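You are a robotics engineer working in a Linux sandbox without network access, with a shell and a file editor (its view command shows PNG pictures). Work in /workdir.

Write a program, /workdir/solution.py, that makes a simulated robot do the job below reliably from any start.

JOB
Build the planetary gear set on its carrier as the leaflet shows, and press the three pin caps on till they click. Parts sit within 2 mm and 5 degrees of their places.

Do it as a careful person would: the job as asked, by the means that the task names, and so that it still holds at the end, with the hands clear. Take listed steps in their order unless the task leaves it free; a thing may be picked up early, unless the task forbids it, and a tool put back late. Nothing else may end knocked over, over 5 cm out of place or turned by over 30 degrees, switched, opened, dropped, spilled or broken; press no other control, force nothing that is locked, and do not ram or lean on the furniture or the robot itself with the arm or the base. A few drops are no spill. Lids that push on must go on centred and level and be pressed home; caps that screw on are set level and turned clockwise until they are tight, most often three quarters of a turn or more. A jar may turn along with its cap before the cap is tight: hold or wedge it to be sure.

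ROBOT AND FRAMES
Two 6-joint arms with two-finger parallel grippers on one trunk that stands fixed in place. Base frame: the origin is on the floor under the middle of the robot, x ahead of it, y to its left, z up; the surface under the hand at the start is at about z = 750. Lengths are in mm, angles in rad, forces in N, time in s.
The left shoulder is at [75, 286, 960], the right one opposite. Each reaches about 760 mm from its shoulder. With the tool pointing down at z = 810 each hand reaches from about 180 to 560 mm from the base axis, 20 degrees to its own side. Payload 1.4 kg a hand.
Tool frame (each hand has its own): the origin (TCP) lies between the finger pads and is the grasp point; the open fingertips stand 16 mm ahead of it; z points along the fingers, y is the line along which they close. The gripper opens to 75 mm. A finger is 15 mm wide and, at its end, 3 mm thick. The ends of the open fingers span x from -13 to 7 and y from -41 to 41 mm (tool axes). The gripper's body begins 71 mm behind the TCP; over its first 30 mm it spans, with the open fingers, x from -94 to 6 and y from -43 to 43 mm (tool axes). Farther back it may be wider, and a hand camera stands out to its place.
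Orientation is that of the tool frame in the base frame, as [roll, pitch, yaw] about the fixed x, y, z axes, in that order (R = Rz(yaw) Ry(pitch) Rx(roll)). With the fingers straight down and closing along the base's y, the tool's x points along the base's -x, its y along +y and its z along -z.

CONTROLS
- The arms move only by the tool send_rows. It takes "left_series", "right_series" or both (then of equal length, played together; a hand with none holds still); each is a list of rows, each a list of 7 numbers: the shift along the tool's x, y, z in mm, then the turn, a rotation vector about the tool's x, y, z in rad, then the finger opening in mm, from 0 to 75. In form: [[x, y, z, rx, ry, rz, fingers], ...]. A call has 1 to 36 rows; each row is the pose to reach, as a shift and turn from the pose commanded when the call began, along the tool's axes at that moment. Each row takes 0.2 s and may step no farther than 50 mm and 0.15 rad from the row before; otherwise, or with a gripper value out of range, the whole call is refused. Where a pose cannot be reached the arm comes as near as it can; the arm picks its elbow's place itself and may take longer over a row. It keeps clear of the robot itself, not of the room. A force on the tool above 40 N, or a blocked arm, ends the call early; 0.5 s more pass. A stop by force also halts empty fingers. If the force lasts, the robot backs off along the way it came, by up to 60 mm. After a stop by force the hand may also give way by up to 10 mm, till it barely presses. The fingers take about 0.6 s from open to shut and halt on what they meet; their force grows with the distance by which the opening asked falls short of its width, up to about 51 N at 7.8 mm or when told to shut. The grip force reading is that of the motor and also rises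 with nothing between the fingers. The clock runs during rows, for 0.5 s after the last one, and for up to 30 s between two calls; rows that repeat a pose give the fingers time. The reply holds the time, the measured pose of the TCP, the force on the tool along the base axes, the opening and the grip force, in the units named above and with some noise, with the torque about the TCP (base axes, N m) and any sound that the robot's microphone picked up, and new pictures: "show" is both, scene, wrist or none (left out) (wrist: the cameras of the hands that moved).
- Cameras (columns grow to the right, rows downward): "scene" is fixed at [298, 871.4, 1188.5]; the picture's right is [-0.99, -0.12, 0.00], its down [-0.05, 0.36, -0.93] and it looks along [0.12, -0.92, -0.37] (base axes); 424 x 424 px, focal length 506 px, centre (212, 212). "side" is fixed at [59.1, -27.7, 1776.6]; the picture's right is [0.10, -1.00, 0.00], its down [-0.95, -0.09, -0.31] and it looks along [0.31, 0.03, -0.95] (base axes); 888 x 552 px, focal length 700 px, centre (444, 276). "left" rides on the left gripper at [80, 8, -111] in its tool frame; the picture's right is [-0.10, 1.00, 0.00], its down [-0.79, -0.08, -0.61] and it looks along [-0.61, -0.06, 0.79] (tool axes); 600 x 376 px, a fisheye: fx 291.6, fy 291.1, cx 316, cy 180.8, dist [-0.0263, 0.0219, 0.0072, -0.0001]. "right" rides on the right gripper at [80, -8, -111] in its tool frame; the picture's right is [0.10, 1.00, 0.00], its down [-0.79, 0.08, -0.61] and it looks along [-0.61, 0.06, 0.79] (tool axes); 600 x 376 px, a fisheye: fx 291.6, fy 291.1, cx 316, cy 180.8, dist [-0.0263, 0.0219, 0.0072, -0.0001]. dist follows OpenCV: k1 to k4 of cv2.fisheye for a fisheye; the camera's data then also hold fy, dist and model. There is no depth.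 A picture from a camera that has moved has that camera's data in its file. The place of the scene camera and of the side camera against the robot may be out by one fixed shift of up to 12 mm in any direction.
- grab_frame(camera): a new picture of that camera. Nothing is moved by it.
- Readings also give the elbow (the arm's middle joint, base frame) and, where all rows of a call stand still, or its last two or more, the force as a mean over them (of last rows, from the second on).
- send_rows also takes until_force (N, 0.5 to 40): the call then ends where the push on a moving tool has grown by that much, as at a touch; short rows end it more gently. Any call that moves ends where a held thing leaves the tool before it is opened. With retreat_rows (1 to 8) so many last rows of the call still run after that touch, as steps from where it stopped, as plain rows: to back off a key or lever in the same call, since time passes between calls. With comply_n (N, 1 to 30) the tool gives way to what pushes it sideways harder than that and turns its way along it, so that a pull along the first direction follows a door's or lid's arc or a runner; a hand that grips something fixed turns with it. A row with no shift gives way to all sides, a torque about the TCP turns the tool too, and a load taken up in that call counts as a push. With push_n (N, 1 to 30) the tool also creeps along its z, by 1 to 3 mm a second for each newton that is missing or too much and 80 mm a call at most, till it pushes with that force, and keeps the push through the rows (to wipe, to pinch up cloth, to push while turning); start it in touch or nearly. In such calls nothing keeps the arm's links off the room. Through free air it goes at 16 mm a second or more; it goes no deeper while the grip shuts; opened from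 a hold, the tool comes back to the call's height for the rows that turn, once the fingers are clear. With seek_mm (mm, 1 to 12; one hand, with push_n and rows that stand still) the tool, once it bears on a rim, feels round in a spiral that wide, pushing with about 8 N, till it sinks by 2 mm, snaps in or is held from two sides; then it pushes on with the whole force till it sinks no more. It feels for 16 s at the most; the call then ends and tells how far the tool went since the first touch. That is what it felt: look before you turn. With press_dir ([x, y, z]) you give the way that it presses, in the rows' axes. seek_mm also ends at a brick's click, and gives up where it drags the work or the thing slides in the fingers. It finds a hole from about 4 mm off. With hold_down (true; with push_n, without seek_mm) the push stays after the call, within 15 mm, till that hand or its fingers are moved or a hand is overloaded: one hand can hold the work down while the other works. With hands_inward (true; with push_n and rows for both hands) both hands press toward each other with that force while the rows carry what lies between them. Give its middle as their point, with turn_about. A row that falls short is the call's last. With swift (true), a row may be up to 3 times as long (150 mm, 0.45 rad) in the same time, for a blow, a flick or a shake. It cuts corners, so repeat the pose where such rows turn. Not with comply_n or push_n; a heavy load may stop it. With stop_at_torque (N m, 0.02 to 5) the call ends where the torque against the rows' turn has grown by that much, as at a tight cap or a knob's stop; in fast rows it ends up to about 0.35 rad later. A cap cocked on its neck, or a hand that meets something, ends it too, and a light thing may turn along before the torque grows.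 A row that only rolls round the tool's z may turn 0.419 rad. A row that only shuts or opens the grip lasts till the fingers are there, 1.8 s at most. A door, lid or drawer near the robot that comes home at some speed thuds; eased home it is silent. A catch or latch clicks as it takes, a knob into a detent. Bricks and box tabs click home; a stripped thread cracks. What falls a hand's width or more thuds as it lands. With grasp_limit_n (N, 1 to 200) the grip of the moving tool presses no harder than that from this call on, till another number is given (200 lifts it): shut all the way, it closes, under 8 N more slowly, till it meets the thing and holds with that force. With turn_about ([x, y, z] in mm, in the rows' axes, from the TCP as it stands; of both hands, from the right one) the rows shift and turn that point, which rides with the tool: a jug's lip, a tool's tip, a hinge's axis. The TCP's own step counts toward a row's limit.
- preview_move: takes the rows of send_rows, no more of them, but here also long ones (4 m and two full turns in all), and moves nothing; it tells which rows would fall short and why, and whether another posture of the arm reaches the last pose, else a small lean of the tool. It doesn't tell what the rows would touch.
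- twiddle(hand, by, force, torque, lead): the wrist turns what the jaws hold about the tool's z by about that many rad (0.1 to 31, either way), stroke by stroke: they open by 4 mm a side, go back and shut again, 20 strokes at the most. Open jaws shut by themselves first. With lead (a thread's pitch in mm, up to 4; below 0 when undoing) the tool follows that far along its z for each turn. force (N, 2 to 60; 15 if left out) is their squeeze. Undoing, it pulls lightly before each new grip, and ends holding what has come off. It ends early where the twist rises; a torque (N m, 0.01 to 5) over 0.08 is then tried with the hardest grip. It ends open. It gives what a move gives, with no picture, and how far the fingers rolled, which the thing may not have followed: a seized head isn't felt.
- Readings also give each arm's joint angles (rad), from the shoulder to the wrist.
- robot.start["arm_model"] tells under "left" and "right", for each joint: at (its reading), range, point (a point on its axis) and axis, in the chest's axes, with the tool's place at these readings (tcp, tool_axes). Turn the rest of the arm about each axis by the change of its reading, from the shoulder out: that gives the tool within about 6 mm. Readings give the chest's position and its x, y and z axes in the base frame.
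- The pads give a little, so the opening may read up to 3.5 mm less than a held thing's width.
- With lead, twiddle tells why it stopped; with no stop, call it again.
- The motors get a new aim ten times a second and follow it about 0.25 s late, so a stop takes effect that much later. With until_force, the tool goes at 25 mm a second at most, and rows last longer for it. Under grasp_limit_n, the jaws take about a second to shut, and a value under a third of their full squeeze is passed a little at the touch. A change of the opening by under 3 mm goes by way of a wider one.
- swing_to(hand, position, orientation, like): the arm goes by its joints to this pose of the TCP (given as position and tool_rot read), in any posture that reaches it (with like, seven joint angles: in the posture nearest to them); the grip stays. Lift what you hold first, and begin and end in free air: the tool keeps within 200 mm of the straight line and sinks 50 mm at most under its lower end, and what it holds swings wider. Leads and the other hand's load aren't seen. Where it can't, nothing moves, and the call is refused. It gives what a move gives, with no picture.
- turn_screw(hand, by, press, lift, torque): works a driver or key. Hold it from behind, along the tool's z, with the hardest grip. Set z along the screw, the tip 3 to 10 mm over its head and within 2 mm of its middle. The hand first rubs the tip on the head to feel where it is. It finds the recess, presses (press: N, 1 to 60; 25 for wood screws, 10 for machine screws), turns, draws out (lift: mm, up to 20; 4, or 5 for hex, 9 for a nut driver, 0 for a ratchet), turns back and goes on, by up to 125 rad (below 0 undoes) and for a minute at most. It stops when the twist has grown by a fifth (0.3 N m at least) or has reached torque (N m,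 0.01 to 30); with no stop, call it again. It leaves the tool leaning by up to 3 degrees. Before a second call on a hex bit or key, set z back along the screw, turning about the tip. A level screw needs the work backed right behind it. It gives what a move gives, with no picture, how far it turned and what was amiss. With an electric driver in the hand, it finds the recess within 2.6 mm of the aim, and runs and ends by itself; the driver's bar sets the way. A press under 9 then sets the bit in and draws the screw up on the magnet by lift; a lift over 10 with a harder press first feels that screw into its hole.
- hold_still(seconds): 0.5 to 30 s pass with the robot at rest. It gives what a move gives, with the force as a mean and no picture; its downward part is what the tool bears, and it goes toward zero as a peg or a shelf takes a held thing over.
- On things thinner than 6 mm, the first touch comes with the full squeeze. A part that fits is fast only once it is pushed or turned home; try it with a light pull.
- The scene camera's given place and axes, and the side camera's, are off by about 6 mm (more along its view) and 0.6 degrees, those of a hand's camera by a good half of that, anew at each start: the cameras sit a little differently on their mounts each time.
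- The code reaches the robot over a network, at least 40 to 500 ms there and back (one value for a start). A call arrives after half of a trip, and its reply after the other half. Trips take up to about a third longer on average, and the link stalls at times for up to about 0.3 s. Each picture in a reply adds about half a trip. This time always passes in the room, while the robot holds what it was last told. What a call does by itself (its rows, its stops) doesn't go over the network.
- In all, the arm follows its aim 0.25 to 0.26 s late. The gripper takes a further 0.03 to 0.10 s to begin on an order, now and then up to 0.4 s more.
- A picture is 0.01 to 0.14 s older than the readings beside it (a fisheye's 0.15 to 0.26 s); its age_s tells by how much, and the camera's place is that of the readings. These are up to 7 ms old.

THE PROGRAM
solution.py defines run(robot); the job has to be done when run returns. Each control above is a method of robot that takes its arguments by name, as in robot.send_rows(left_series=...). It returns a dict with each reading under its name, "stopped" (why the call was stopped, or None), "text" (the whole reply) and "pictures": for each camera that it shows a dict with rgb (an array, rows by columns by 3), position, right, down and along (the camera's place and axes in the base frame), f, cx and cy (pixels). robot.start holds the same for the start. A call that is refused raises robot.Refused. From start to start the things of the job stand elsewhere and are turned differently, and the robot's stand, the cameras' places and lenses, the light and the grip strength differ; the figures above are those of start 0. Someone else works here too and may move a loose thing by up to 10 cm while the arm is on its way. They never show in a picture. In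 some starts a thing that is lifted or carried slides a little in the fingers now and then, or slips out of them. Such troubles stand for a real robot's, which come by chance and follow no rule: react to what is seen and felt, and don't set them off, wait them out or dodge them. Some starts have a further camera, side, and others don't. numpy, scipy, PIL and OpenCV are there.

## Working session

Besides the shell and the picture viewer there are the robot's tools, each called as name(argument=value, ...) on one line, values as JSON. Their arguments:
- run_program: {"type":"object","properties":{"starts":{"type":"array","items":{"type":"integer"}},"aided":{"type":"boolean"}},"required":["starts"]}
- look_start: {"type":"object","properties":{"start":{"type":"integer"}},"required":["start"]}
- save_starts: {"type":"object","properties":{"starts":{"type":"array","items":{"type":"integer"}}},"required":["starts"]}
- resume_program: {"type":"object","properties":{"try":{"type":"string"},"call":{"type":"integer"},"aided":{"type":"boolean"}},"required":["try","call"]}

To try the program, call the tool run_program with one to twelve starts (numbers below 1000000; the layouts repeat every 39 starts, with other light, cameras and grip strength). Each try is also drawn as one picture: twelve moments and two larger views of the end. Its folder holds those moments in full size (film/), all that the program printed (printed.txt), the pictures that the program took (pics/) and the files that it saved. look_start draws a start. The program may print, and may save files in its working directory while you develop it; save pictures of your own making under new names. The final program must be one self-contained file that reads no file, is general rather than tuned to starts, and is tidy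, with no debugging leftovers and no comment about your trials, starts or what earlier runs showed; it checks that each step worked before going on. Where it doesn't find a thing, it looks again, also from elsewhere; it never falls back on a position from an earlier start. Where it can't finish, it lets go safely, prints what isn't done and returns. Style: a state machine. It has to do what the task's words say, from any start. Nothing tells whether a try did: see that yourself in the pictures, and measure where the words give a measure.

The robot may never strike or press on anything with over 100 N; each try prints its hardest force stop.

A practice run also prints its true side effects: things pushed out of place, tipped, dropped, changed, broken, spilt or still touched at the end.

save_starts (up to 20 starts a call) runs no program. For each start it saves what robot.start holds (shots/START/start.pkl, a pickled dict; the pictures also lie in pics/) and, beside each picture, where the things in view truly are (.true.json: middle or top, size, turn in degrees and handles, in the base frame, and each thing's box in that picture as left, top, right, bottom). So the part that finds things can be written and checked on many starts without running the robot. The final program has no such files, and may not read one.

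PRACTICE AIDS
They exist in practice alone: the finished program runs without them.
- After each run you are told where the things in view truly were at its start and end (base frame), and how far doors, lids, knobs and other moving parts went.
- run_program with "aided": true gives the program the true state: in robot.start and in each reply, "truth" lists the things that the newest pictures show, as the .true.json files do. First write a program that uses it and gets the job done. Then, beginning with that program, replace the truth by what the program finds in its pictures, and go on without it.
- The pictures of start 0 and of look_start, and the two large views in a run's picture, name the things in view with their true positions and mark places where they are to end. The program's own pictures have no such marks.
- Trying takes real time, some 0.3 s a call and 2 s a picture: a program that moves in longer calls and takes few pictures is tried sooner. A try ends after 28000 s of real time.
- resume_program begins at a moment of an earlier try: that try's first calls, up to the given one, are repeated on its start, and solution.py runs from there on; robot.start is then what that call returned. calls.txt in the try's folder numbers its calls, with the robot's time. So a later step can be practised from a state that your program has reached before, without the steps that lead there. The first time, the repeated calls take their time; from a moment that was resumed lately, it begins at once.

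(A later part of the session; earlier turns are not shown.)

View /workdir/v/m0.png

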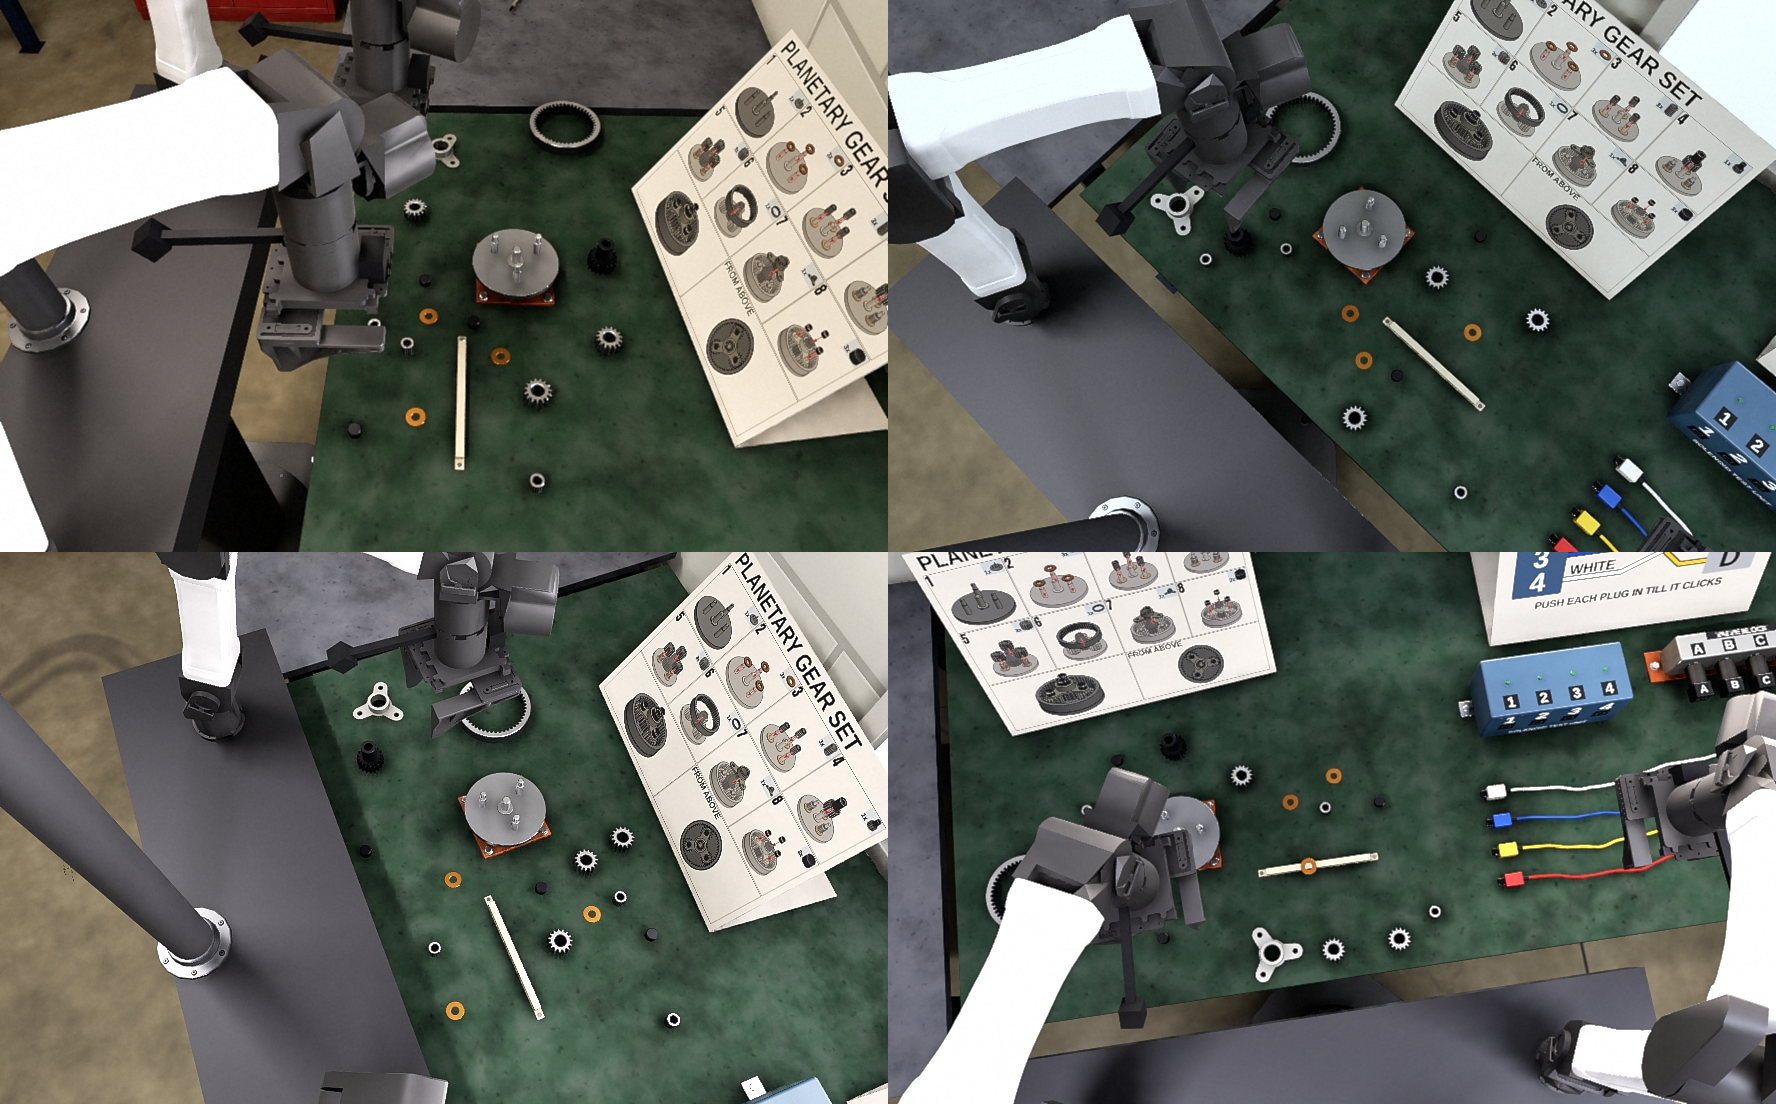

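View /workdir/v/m1.png

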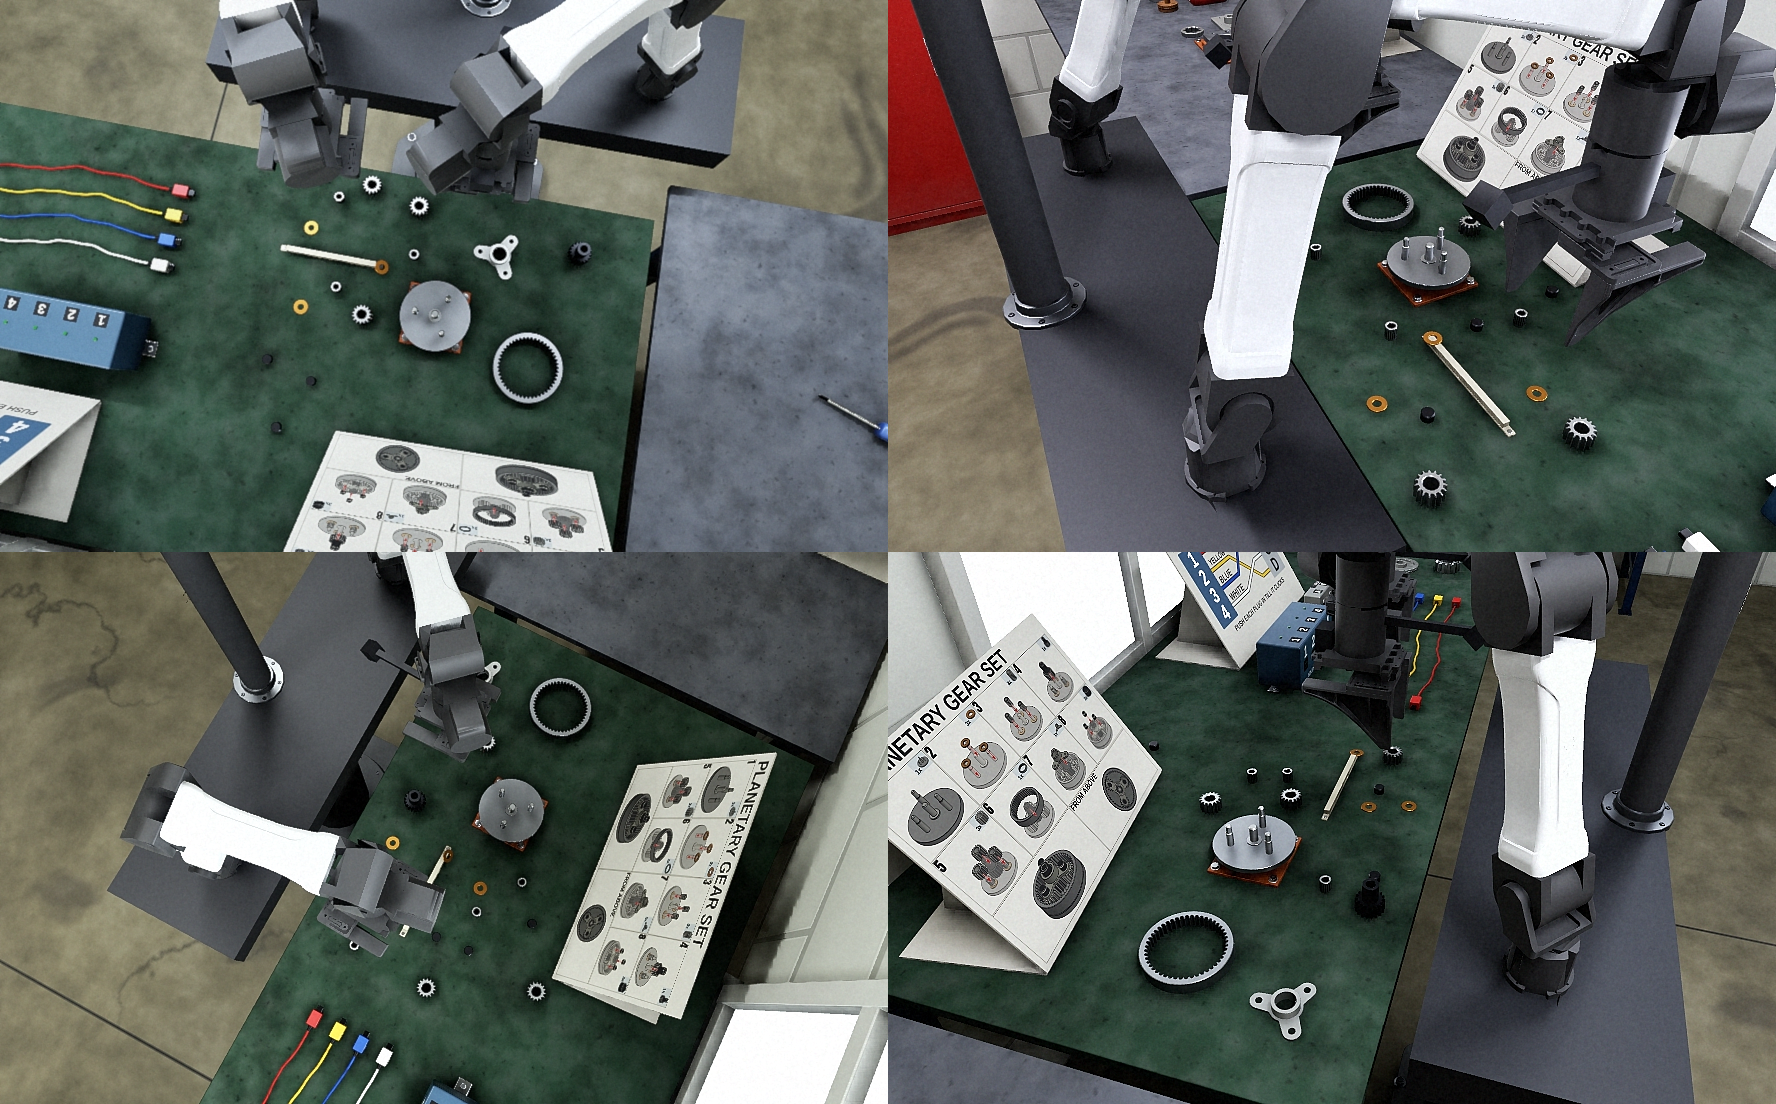

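View /workdir/v/m2.png

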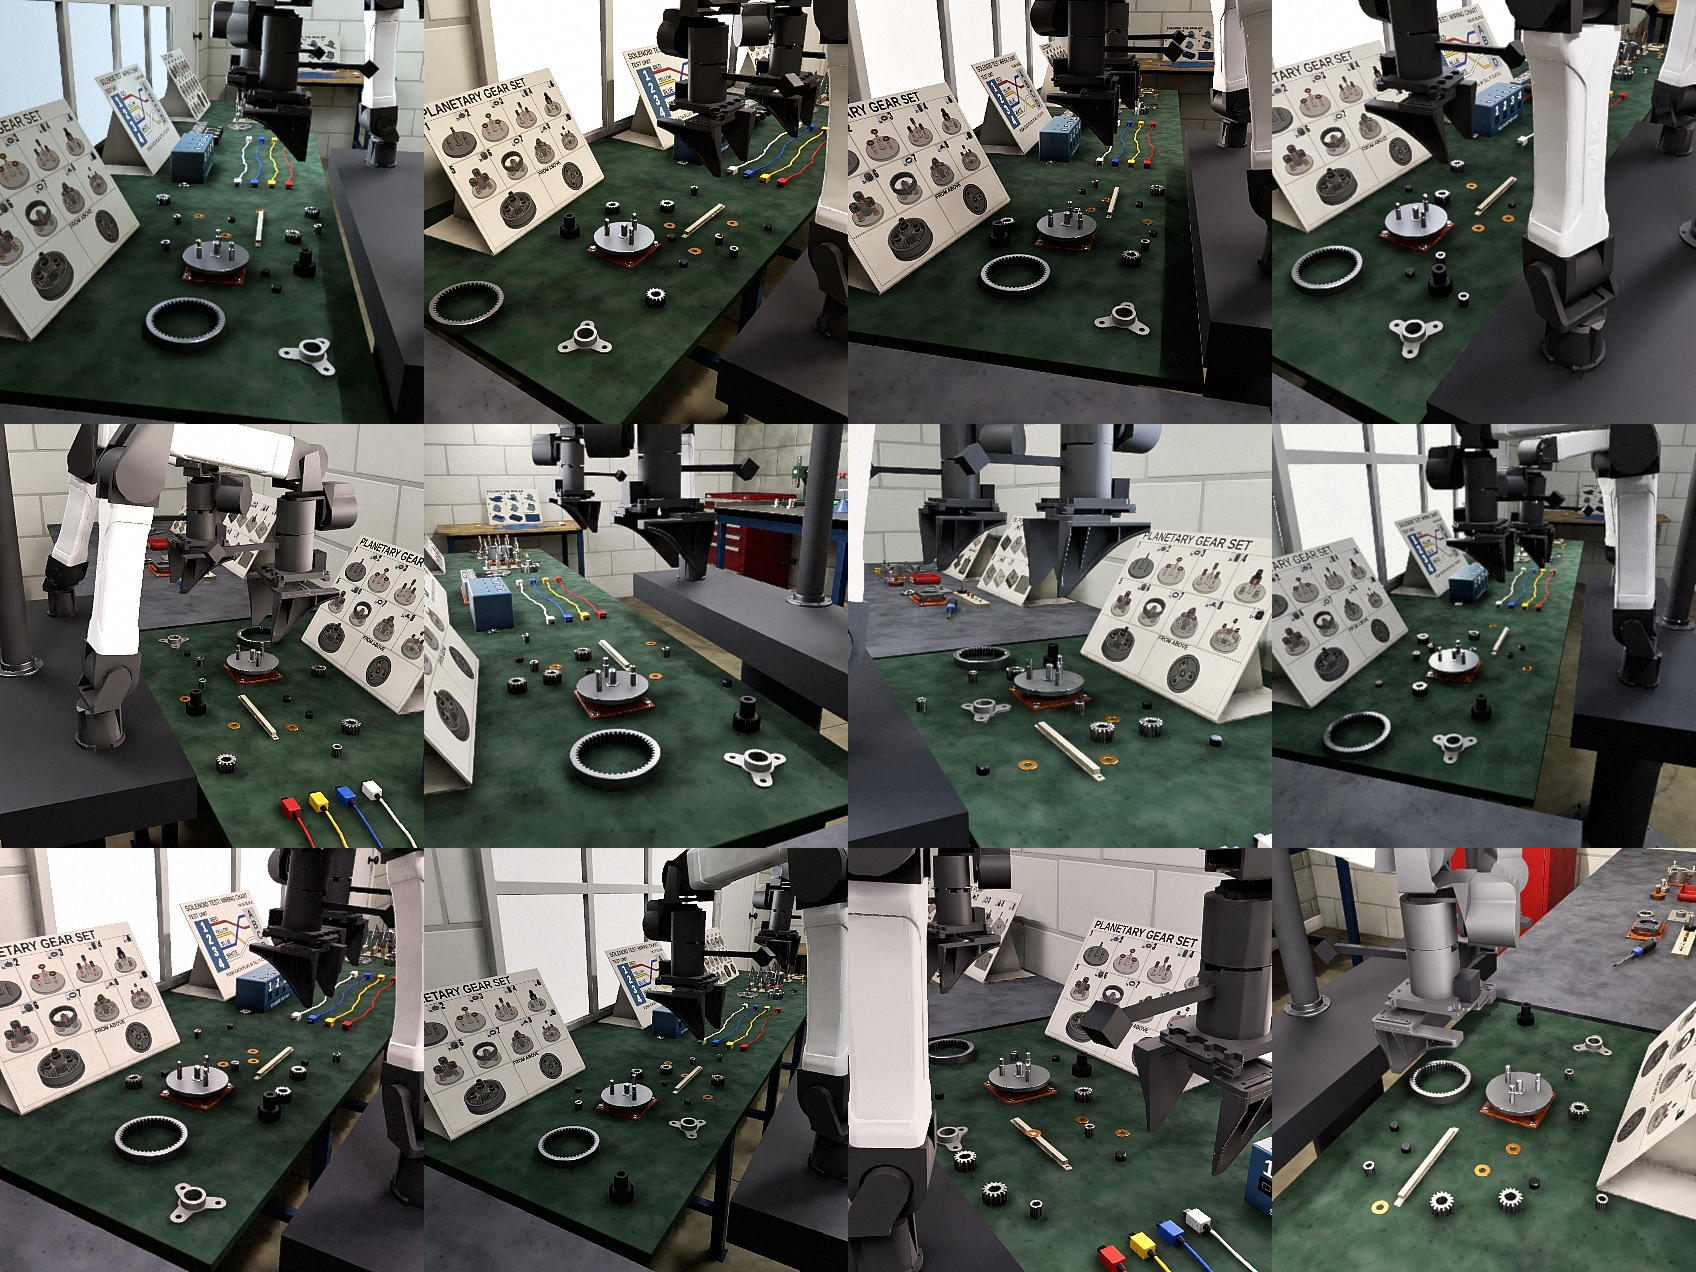

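```bash
cd /workdir; python3 -c "
import cv2,numpy as np
im=[]
for s in range(39):
    im.append(cv2.resize(cv2.imread(f'shots/{s}/pics/000_side.png'),(296,184),interpolation=cv2.INTER_AREA))
    cv2.putText(im[-1],str(s),(5,20),0,0.7,(0,255,255),2)
im+= [np.zeros_like(im[0])]*3
cv2.imwrite('v/m0.png',np.vstack([np.hstack(im[i*6:i*6+6]) for i in range(7)]))
"
```

```text
(no output)
```

View /workdir/v/m0.png

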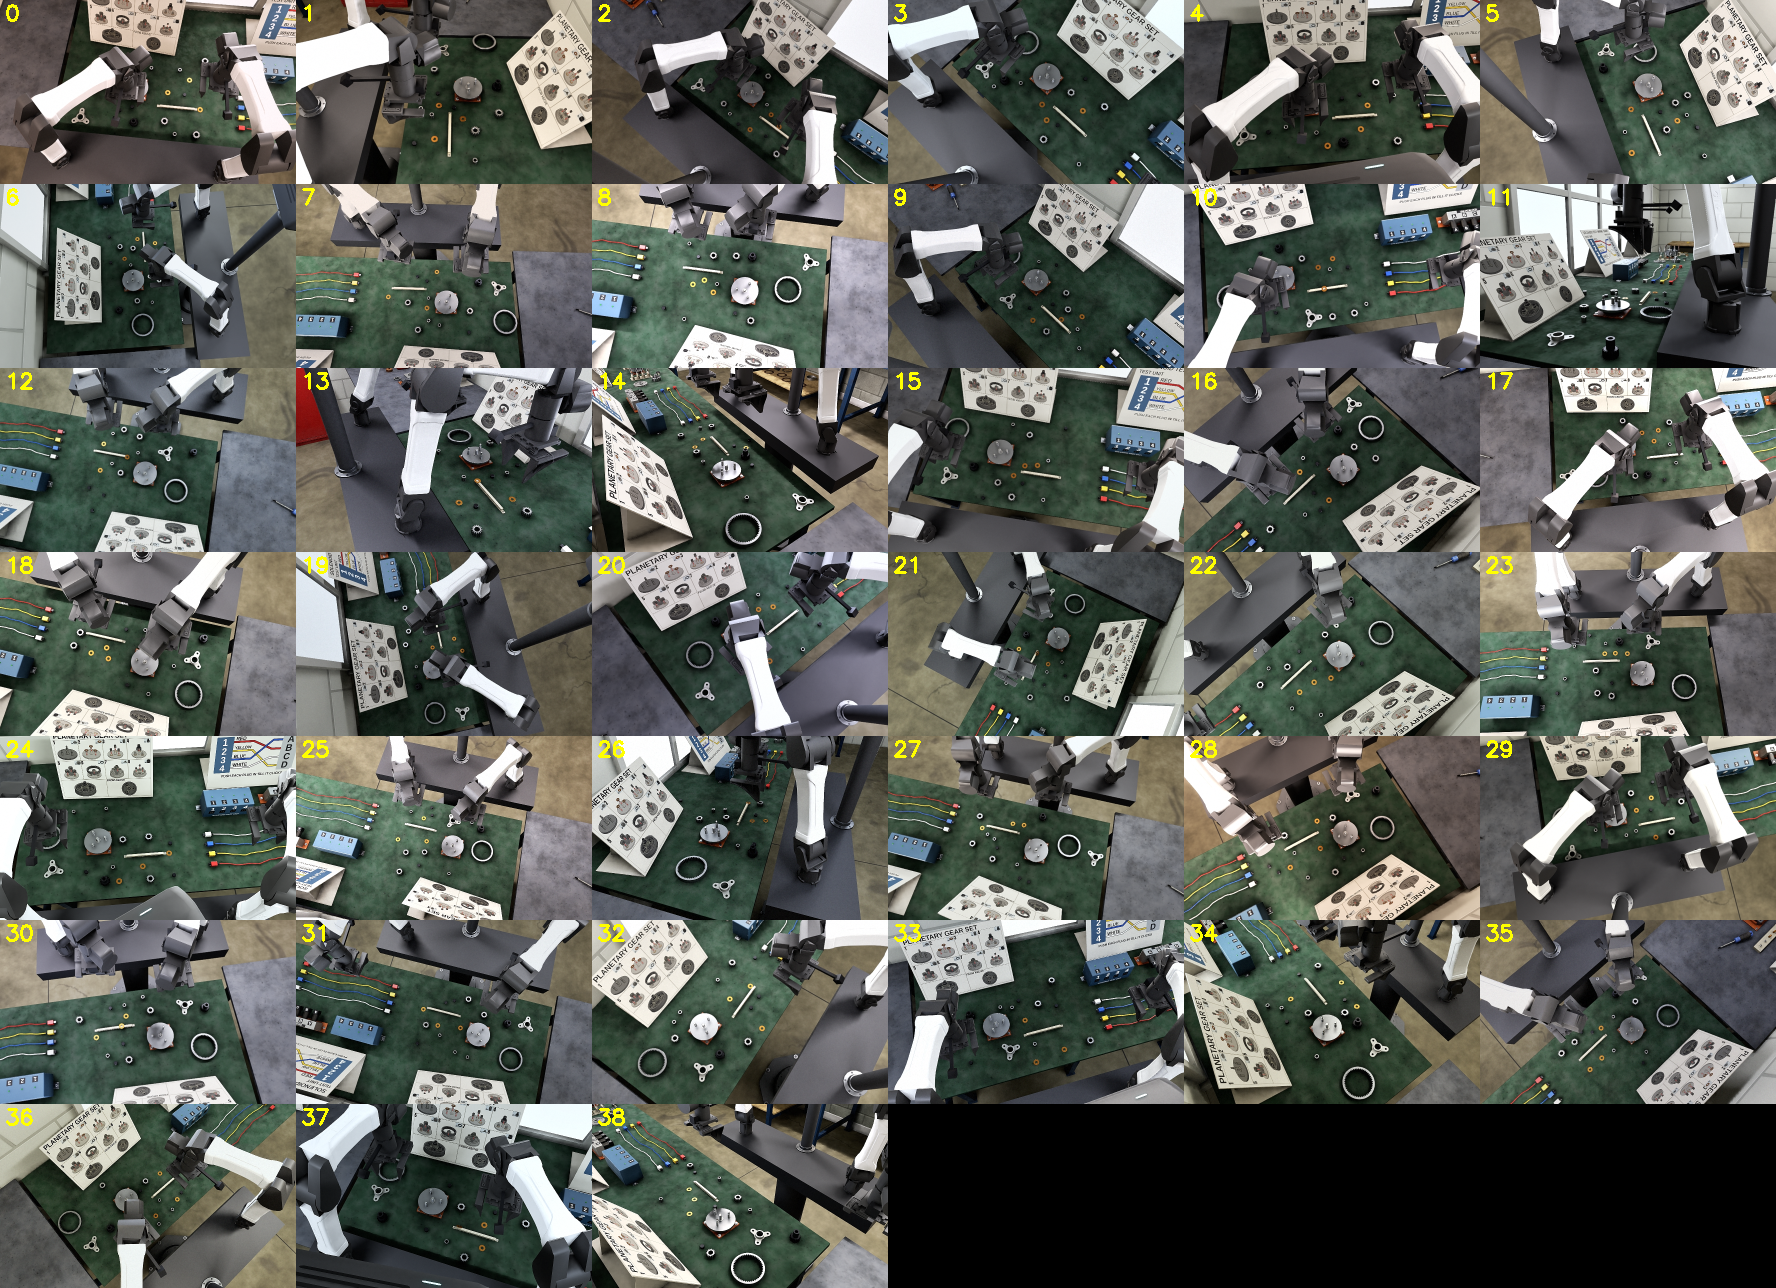

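```bash
cd /workdir; cat > solution.py <<'E'
import numpy as np, cv2, pickle, os, time
from scipy.spatial.transform import Rotation as Ro
def Rdown(yaw=0,pitch=0):
    return Ro.from_euler('z',yaw).as_matrix()@Ro.from_euler('y',-pitch).as_matrix()@np.diag([-1.,1,-1])
class Arm:
    def __init__(s,robot,h):
        s.r=robot;s.h=h;st=robot.start
        s.p=np.array(st[h+'_position']);s.R=Ro.from_euler('xyz',st[h+'_tool_rot']).as_matrix();s.w=st[h+'_width']
    def go(s,p,R=None,w=None,step=30,hold=1,**kw):
        R=s.R if R is None else R; w=s.w if w is None else w
        d=s.R.T@(np.array(p)-s.p); rv=Ro.from_matrix(s.R.T@R).as_rotvec()
        n=int(max(1,np.ceil(np.linalg.norm(d)/step),np.ceil(np.linalg.norm(rv)/.12)))
        rows=[[*(d*k/n),*(rv*k/n),w] for k in range(1,n+1)]
        rows+=[rows[-1]]*hold
        o=s.r.send_rows(**{s.h+'_series':[[float(x) for x in r] for r in rows]},**kw)
        s.p=np.array(p,float);s.R=R;s.w=w
        Rm=Ro.from_euler('xyz',o[s.h+'_tool_rot']).as_matrix()
        print(s.h,'cmd',s.p,'err',np.round(o[s.h+'_position']-s.p,1),np.round(np.degrees(Ro.from_matrix(Rm@R.T).as_rotvec()),2),'F',o[s.h+'_contact_force'],o['stopped'])
        return o
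def run(robot):
    print(os.getcwd(),os.listdir('.'))
    L=Arm(robot,'left');Rr=Arm(robot,'right')
    o=Rr.go([317,-300,1000],Rdown())
    print(o['text']); print({k:v for k,v in o.items() if k not in('text','pictures')})
    o=L.go([500,100,1000],Rdown(0,0.9),show='wrist')
    print(o['text'])
    o=L.go([560,170,1010],Rdown(0,0.9),show='wrist')
    o=L.go([560,30,1010],Rdown(0,0.9),show='wrist')
    o=L.go([560,30,940],Rdown(0,0.9),show='wrist')
    o=L.go([560,170,940],Rdown(0,0.9),show='wrist')
    o=L.go([395,65,950],Rdown(0,0),show='wrist')
    o=L.go([395,65,870],Rdown(0,0),show='wrist')
    o=L.go([440,65,850],Rdown(0,0),show='both')
    o=L.go([416,252,850],Rdown(0,0),show='wrist')
    o=L.go([430,252,800],Rdown(0,0),show='wrist')
    o=L.go([270,291,850],Rdown(0,0))
    o=L.go([270,291,800],Rdown(0,0),show='wrist')
    o=L.go([270,291,870],Rdown(0,0))
    o=L.go([260,54,870],Rdown(0,0))
    o=L.go([260,54,825],Rdown(0,0),show='wrist')
    o=L.go([260,54,870],Rdown(0,0))
    o=L.go([310,125,800],Rdown(0,0),show='wrist')
    o=L.go([310,200,950],Rdown(0,0))
    o=Rr.go([276,-78,880],Rdown())
    o=Rr.go([276,-78,800],Rdown(),show='wrist')
    o=Rr.go([410,-100,800],Rdown(),show='wrist')
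    o=Rr.go([510,-131,800],Rdown(),show='wrist')
    o=robot.grab_frame(camera='right'); print({k:v for k,v in o.items() if k not in('pictures',)})
    print(o.get('truth'))
E
```

```text
(no output)
```

run_program(starts=[0], aided=true)

```text
start 0: the program ran to its end; ended at 40 s after 24 calls; force stops 0; side effects: none; picture: runs/003_start0/film.png
truly, at the start (base frame, mm): pinion washer middle [392.0, -83.0, 751.0], turned -99.0 degrees; needle bearing middle [504.0, -131.0, 760.0], turned -38.0 degrees; planet pinion middle [560.0, -246.0, 760.0], turned -79.0 degrees; pinion washer middle [463.0, -180.0, 751.0], turned -120.0 degrees; needle bearing middle [204.0, -126.0, 760.0], turned -5.0 degrees; planet pinion middle [211.0, -218.0, 760.0], turned -166.0 degrees; pinion washer middle [326.0, -234.0, 751.0], turned -86.0 degrees; needle bearing middle [500.0, 2.0, 760.0], turned 76.0 degrees; planet pinion middle [256.0, -78.0, 760.0], turned -106.0 degrees; sun pinion middle [239.0, 54.0, 773.0], turned -108.0 degrees; ring gear middle [416.0, 252.0, 759.0], turned 133.0 degrees; carrier spider middle [247.0, 291.0, 758.0], turned 2.0 degrees; pin cap middle [388.0, -160.0, 755.0], turned 136.0 degrees; pin cap middle [307.0, 70.0, 755.0], turned -159.0 degrees; pin cap middle [287.0, 125.0, 755.0], turned -6.0 degrees; planet carrier middle [395.0, 65.0, 786.0], turned -90.0 degrees
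truly, at the end (base frame, mm): pinion washer middle [392.0, -83.0, 751.0], turned -99.0 degrees; needle bearing middle [504.0, -131.0, 760.0], turned -38.0 degrees; planet pinion middle [560.0, -246.0, 760.0], turned -79.0 degrees; pinion washer middle [463.0, -180.0, 751.0], turned -120.0 degrees; needle bearing middle [204.0, -126.0, 760.0], turned -5.0 degrees; planet pinion middle [211.0, -218.0, 760.0], turned -166.0 degrees; pinion washer middle [326.0, -234.0, 751.0], turned -86.0 degrees; needle bearing middle [500.0, 2.0, 760.0], turned 76.0 degrees; planet pinion middle [256.0, -78.0, 760.0], turned -106.0 degrees; sun pinion middle [239.0, 54.0, 773.0], turned -108.0 degrees; ring gear middle [416.0, 252.0, 759.0], turned 133.0 degrees; carrier spider middle [247.0, 291.0, 758.0], turned 2.0 degrees; pin cap middle [388.0, -160.0, 755.0], turned 136.0 degrees; pin cap middle [307.0, 70.0, 755.0], turned -159.0 degrees; pin cap middle [287.0, 125.0, 755.0], turned -6.0 degrees; planet carrier middle [395.0, 65.0, 786.0], turned -90.0 degrees
size': [16.0, 16.0, 11.0], 'yaw': -6.0, 'tilt': 0, 'foot_top_z': [750.0, 761.0]}, {'name': 'planet carrier', 'centre': [395.0, 65.0, 786.0], 'size': [116.0, 116.0, 57.0], 'yaw': -90.0, 'tilt': 0, 'foot_top_z': [758.0, 815.0]}]}
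[{'name': 'pinion washer', 'centre': [392.0, -83.0, 751.0], 'size': [24.0, 24.0, 2.0], 'yaw': -99.0, 'tilt': 0, 'foot_top_z': [750.0, 752.0]}, {'name': 'needle bearing', 'centre': [504.0, -131.0, 760.0], 'size': [16.0, 16.0, 20.0], 'yaw': -38.0, 'tilt': 0, 'foot_top_z': [750.0, 770.0]}, {'name': 'planet pinion', 'centre': [560.0, -246.0, 760.0], 'size': [33.0, 33.0, 20.0], 'yaw': -79.0, 'tilt': 0, 'foot_top_z': [750.0, 770.0]}, {'name': 'pinion washer', 'centre': [463.0, -180.0, 751.0], 'size': [24.0, 24.0, 2.0], 'yaw': -120.0, 'tilt': 0, 'foot_top_z': [750.0, 752.0]}, {'name': 'needle bearing', 'centre': [204.0, -126.0, 760.0], 'size': [16.0, 16.0, 20.0], 'yaw': -5.0, 'tilt': 0, 'foot_top_z': [750.0, 770.0]}, {'name': 'planet pinion', 'centre': [211.0, -218.0, 760.0], 'size': [33.0, 33.0, 20.0], 'yaw': -166.0, 'tilt': 0, 'foot_top_z': [750.0, 770.0]}, {'name': 'pinion washer', 'centre': [326.0, -234.0, 751.0], 'size': [24.0, 24.0, 2.0], 'yaw': -86.0, 'tilt': 0, 'foot_top_z': [750.0, 752.0]}, {'name': 'needle bearing', 'centre': [500.0, 2.0, 760.0], 'size': [16.0, 16.0, 20.0], 'yaw': 76.0, 'tilt': 0, 'foot_top_z': [750.0, 770.0]}, {'name': 'planet pinion', 'centre': [256.0, -78.0, 760.0], 'size': [33.0, 33.0, 20.0], 'yaw': -106.0, 'tilt': 0, 'foot_top_z': [750.0, 770.0]}, {'name': 'sun pinion', 'centre': [239.0, 54.0, 773.0], 'size': [40.0, 39.0, 46.0], 'yaw': -108.0, 'tilt': 0, 'foot_top_z': [750.0, 796.0]}, {'name': 'ring gear', 'centre': [416.0, 252.0, 759.0], 'size': [114.0, 114.0, 19.0], 'yaw': 133.0, 'tilt': 0, 'foot_top_z': [750.0, 769.0]}, {'name': 'carrier spider', 'centre': [247.0, 291.0, 758.0], 'size': [71.0, 78.0, 16.0], 'yaw': 2.0, 'tilt': 0, 'foot_top_z': [750.0, 766.0]}, {'name': 'pin cap', 'centre': [388.0, -160.0, 755.0], 'size': [16.0, 16.0, 11.0], 'yaw':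 136.0, 'tilt': 0, 'foot_top_z': [750.0, 761.0]}, {'name': 'pin cap', 'centre': [307.0, 70.0, 755.0], 'size': [16.0, 16.0, 11.0], 'yaw': -159.0, 'tilt': 0, 'foot_top_z': [750.0, 761.0]}, {'name': 'pin cap', 'centre': [287.0, 125.0, 755.0], 'size': [16.0, 16.0, 11.0], 'yaw': -6.0, 'tilt': 0, 'foot_top_z': [750.0, 761.0]}, {'name': 'planet carrier', 'centre': [395.0, 65.0, 786.0], 'size': [116.0, 116.0, 57.0], 'yaw': -90.0, 'tilt': 0, 'foot_top_z': [758.0, 815.0]}]
```

```bash
cd /workdir; ls runs/003_start0 runs/003_start0/*/; head -c 6000 runs/003_start0/printed.txt | cut -c1-400; cat runs/003_start0/calls.txt | cut -c1-200
```

```text
runs/003_start0:
calls.txt
film
film.png
pics
printed.txt
solution.py

runs/003_start0/film/:
00_0s.png
01_5s.png
02_5s.png
03_10s.png
04_15s.png
05_21s.png
06_21s.png
07_27s.png
08_35s.png
09_40s.png
10_40s.png
11_40s.png

runs/003_start0/pics/:
000_left.json
000_left.png
000_right.json
000_right.png
000_scene.json
000_scene.png
000_side.json
000_side.png
002_left.json
002_left.png
003_left.json
003_left.png
005_left.json
005_left.png
006_left.json
006_left.png
007_left.json
007_left.png
009_left.json
009_left.png
010_left.json
010_left.png
011_left.json
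011_left.png
011_scene.json
011_scene.png
012_left.json
012_left.png
013_left.json
013_left.png
016_left.json
016_left.png
019_left.json
019_left.png
022_left.json
022_left.png
026_right.json
026_right.png
027_right.json
027_right.png
028_right.json
028_right.png
029_right.json
029_right.png
/workdir/runs/003_start0 ['.link', 'solution.py', 'printed.txt', 'pics']
right cmd [ 317. -300. 1000.] err [-0.5  0.3 -2.2] [ 0.09  0.52 -0.09] F [0.0, -0.9, -0.3] None
time: 1.4
left_position: [264.0, 71.6, 986.5]
left_tool_rot: [3.14, 0.004, 3.14]
left_contact_force: [-0.5, 0.1, -0.1]
left_torque: [0.01, 0.02, 0.0]
left_width: 74.9
left_grasp_force: 0.1
left_joint angles: [0.747, 0.248, 0.0, 1.52, 1.372, 1.574, 0.744]
left_elbow: [122.0, 242.1, 1216.1]
right_position: [316.5, -299.7, 997.8]
right_tool_rot: [3.14, -0.009, 3.14]
right_contact_force: [0.0, -0.9, -0.3]
right_torque: [0.04, -0.04, -0.01]
right_width: 74.9
right_grasp_force: 0.0
right_joint angles: [0.0, 0.117, 0.0, 1.634, 1.4, 1.569, 0.002]
right_elbow: [111.0, -300.2, 1222.0]
right joints allow a turn about the tool's z of: [2.094, -2.094]
chest position: [-0.0, -0.1, 960.0]
chest axes: [[1.0, 0.0, 0.0], [0.0, 1.0, 0.0], [0.0, 0.0, 1.0]]
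{'stopped': None, 'time': 1.4, 'left_position': [264.0, 71.6, 986.5], 'left_tool_rot': [3.14, 0.004, 3.14], 'left_contact_force': [-0.5, 0.1, -0.1], 'left_torque': [0.01, 0.02, 0.0], 'left_width': 74.9, 'left_grasp_force': 0.1, 'left_joint angles': [0.747, 0.248, 0.0, 1.52, 1.372, 1.574, 0.744], 'left_elbow': [122.0, 242.1, 1216.1], 'right_position': [316.5, -299.7, 997.8], 'right_tool_rot': [3.14
left cmd [ 500.  100. 1000.] err [-1.  -3.3  4.5] [-0.38 -0.23 -0.38] F [0.6, -1.3, 1.1] None
time: 3.8
left_position: [499.0, 96.7, 1004.5]
left_tool_rot: [-3.131, 0.904, -3.14]
left_contact_force: [0.6, -1.3, 1.1]
left_torque: [-0.01, 0.04, -0.04]
left_width: 74.9
left_grasp_force: 0.2
left_joint angles: [0.541, 0.253, 0.0, 1.653, 0.407, 1.981, 0.356]
left_elbow: [134.0, 256.0, 1215.9]
right_position: [316.6, -299.8, 997.8]
right_tool_rot: [3.14, -0.007, 3.138]
right_contact_force: [0.4, -0.4, -0.8]
right_torque: [-0.03, -0.01, -0.04]
right_width: 74.9
right_grasp_force: 0.0
right_joint angles: [0.0, 0.117, 0.0, 1.634, 1.4, 1.569, 0.002]
right_elbow: [111.0, -300.2, 1222.0]
left joints allow a turn about the tool's z of: [2.443, -1.745]
chest position: [-0.0, -0.1, 960.0]
chest axes: [[1.0, 0.0, 0.0], [0.0, 1.0, 0.0], [0.0, 0.0, 1.0]]
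left cmd [ 560.  170. 1010.] err [ 0.6 -0.7  0.7] [ 0.01 -0.23 -0.02] F [-1.7, 0.4, -0.7] None
left cmd [ 560.   30. 1010.] err [-1.  -1.5  4.3] [-0.06 -0.23 -0.28] F [-2.3, 1.4, -1.1] None
left cmd [560.  30. 940.] err [-0.8 -4.1  8.3] [-0.2  -0.46 -0.46] F [0.2, -0.4, 1.3] None
left cmd [560. 170. 940.] err [-0.8 -2.2 -4.2] [0.2  0.46 0.16] F [2.6, -1.1, 0.1] None
left cmd [395.  65. 950.] err [-0.5  4.2  2.3] [ 0.2  -0.52 -0.2 ] F [-0.8, 0.0, 0.6] None
left cmd [395.  65. 870.] err [-0.6  3.1  3.5] [-0.02 -0.63 -0.15] F [0.4, -0.1, 0.2] None
left cmd [440.  65. 850.] err [ 1.1 -0.1  1.4] [ 0.09 -0.52 -0.03] F [-2.2, 1.6, -0.4] None
left cmd [416. 252. 850.] err [ 0.6 -0.1 -4.1] [0.61 0.23 0.09] F [0.7, 0.7, -0.4] None
left cmd [430. 252. 800.] err [-1.3 -1.   2.3] [ 0.49 -0.29  0.04] F [-0.4, -0.3, 0.7] None
left cmd [270. 291. 850.] err [ 2.2  0.6 -0.7] [ 0.61 -0.23  0.04] F [1.5, -0.2, -0.2] None
left cmd [270. 291. 800.] err [1.1 0.1 1.2] [ 0.49 -0.52 -0.09] F [0.2, 0.1, 0.1] None
left cmd [270. 291. 870.] err [-3.1  0.  -1.4] [ 0.61  0.29 -0.09] F [0.7, -0.2, 0.4] None
left cmd [260.  54. 870.] err [-1. 
1 1.4 s send_rows
2 3.8 s send_rows
3 5.4 s send_rows
4 7.2 s send_rows
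5 8.6 s send_rows
6 10.4 s send_rows
7 12.8 s send_rows
8 14.3 s send_rows
9 15.5 s send_rows
10 17.7 s send_rows
11 19.0 s send_rows
12 21.0 s send_rows
13 22.2 s send_rows
14 23.6 s send_rows
15 26.0 s send_rows
16 27.2 s send_rows
17 28.4 s send_rows
18 30.0 s send_rows
19 32.0 s send_rows
20 34.6 s send_rows
21 35.9 s send_rows
22 37.8 s send_rows
23 39.5 s send_rows
24 39.6 s grab_frame
```

View /workdir/runs/003_start0/film.png

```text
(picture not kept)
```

```bash
cd /workdir; cat > mont.py <<'E'
import cv2,numpy as np,sys
def mont(files,out,cols=2,scale=1.0,rot=False,crop=None,label=True):
    im=[]
    for f in files:
        i=cv2.imread(f) if isinstance(f,str) else f
        if crop: i=i[crop[1]:crop[3],crop[0]:crop[2]]
        if rot: i=i[::-1,::-1]
        i=cv2.resize(np.ascontiguousarray(i),None,fx=scale,fy=scale,interpolation=cv2.INTER_CUBIC if scale>=1 else cv2.INTER_AREA)
        if label and isinstance(f,str): cv2.putText(i,f.split('/')[-1][:-4],(3,14),0,0.5,(0,255,255),1)
        im.append(i)
    h=max(i.shape[0] for i in im);w=max(i.shape[1] for i in im)
    im=[cv2.copyMakeBorder(i,0,h-i.shape[0],0,w-i.shape[1],0) for i in im]
    while len(im)%cols: im.append(np.zeros_like(im[0]))
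    cv2.imwrite(out,np.vstack([np.hstack(im[i:i+cols]) for i in range(0,len(im),cols)]))
E
python3 -c "
from mont import *
d='runs/003_start0/pics/'
mont([d+f'{k:03d}_left.png' for k in (2,3,5,6)],'v/a.png',2,1.5,True)
mont([d+f'{k:03d}_left.png' for k in (9,10,11,13,16,19)],'v/b.png',2,1.5,True)
"
```

```text
(no output)
```

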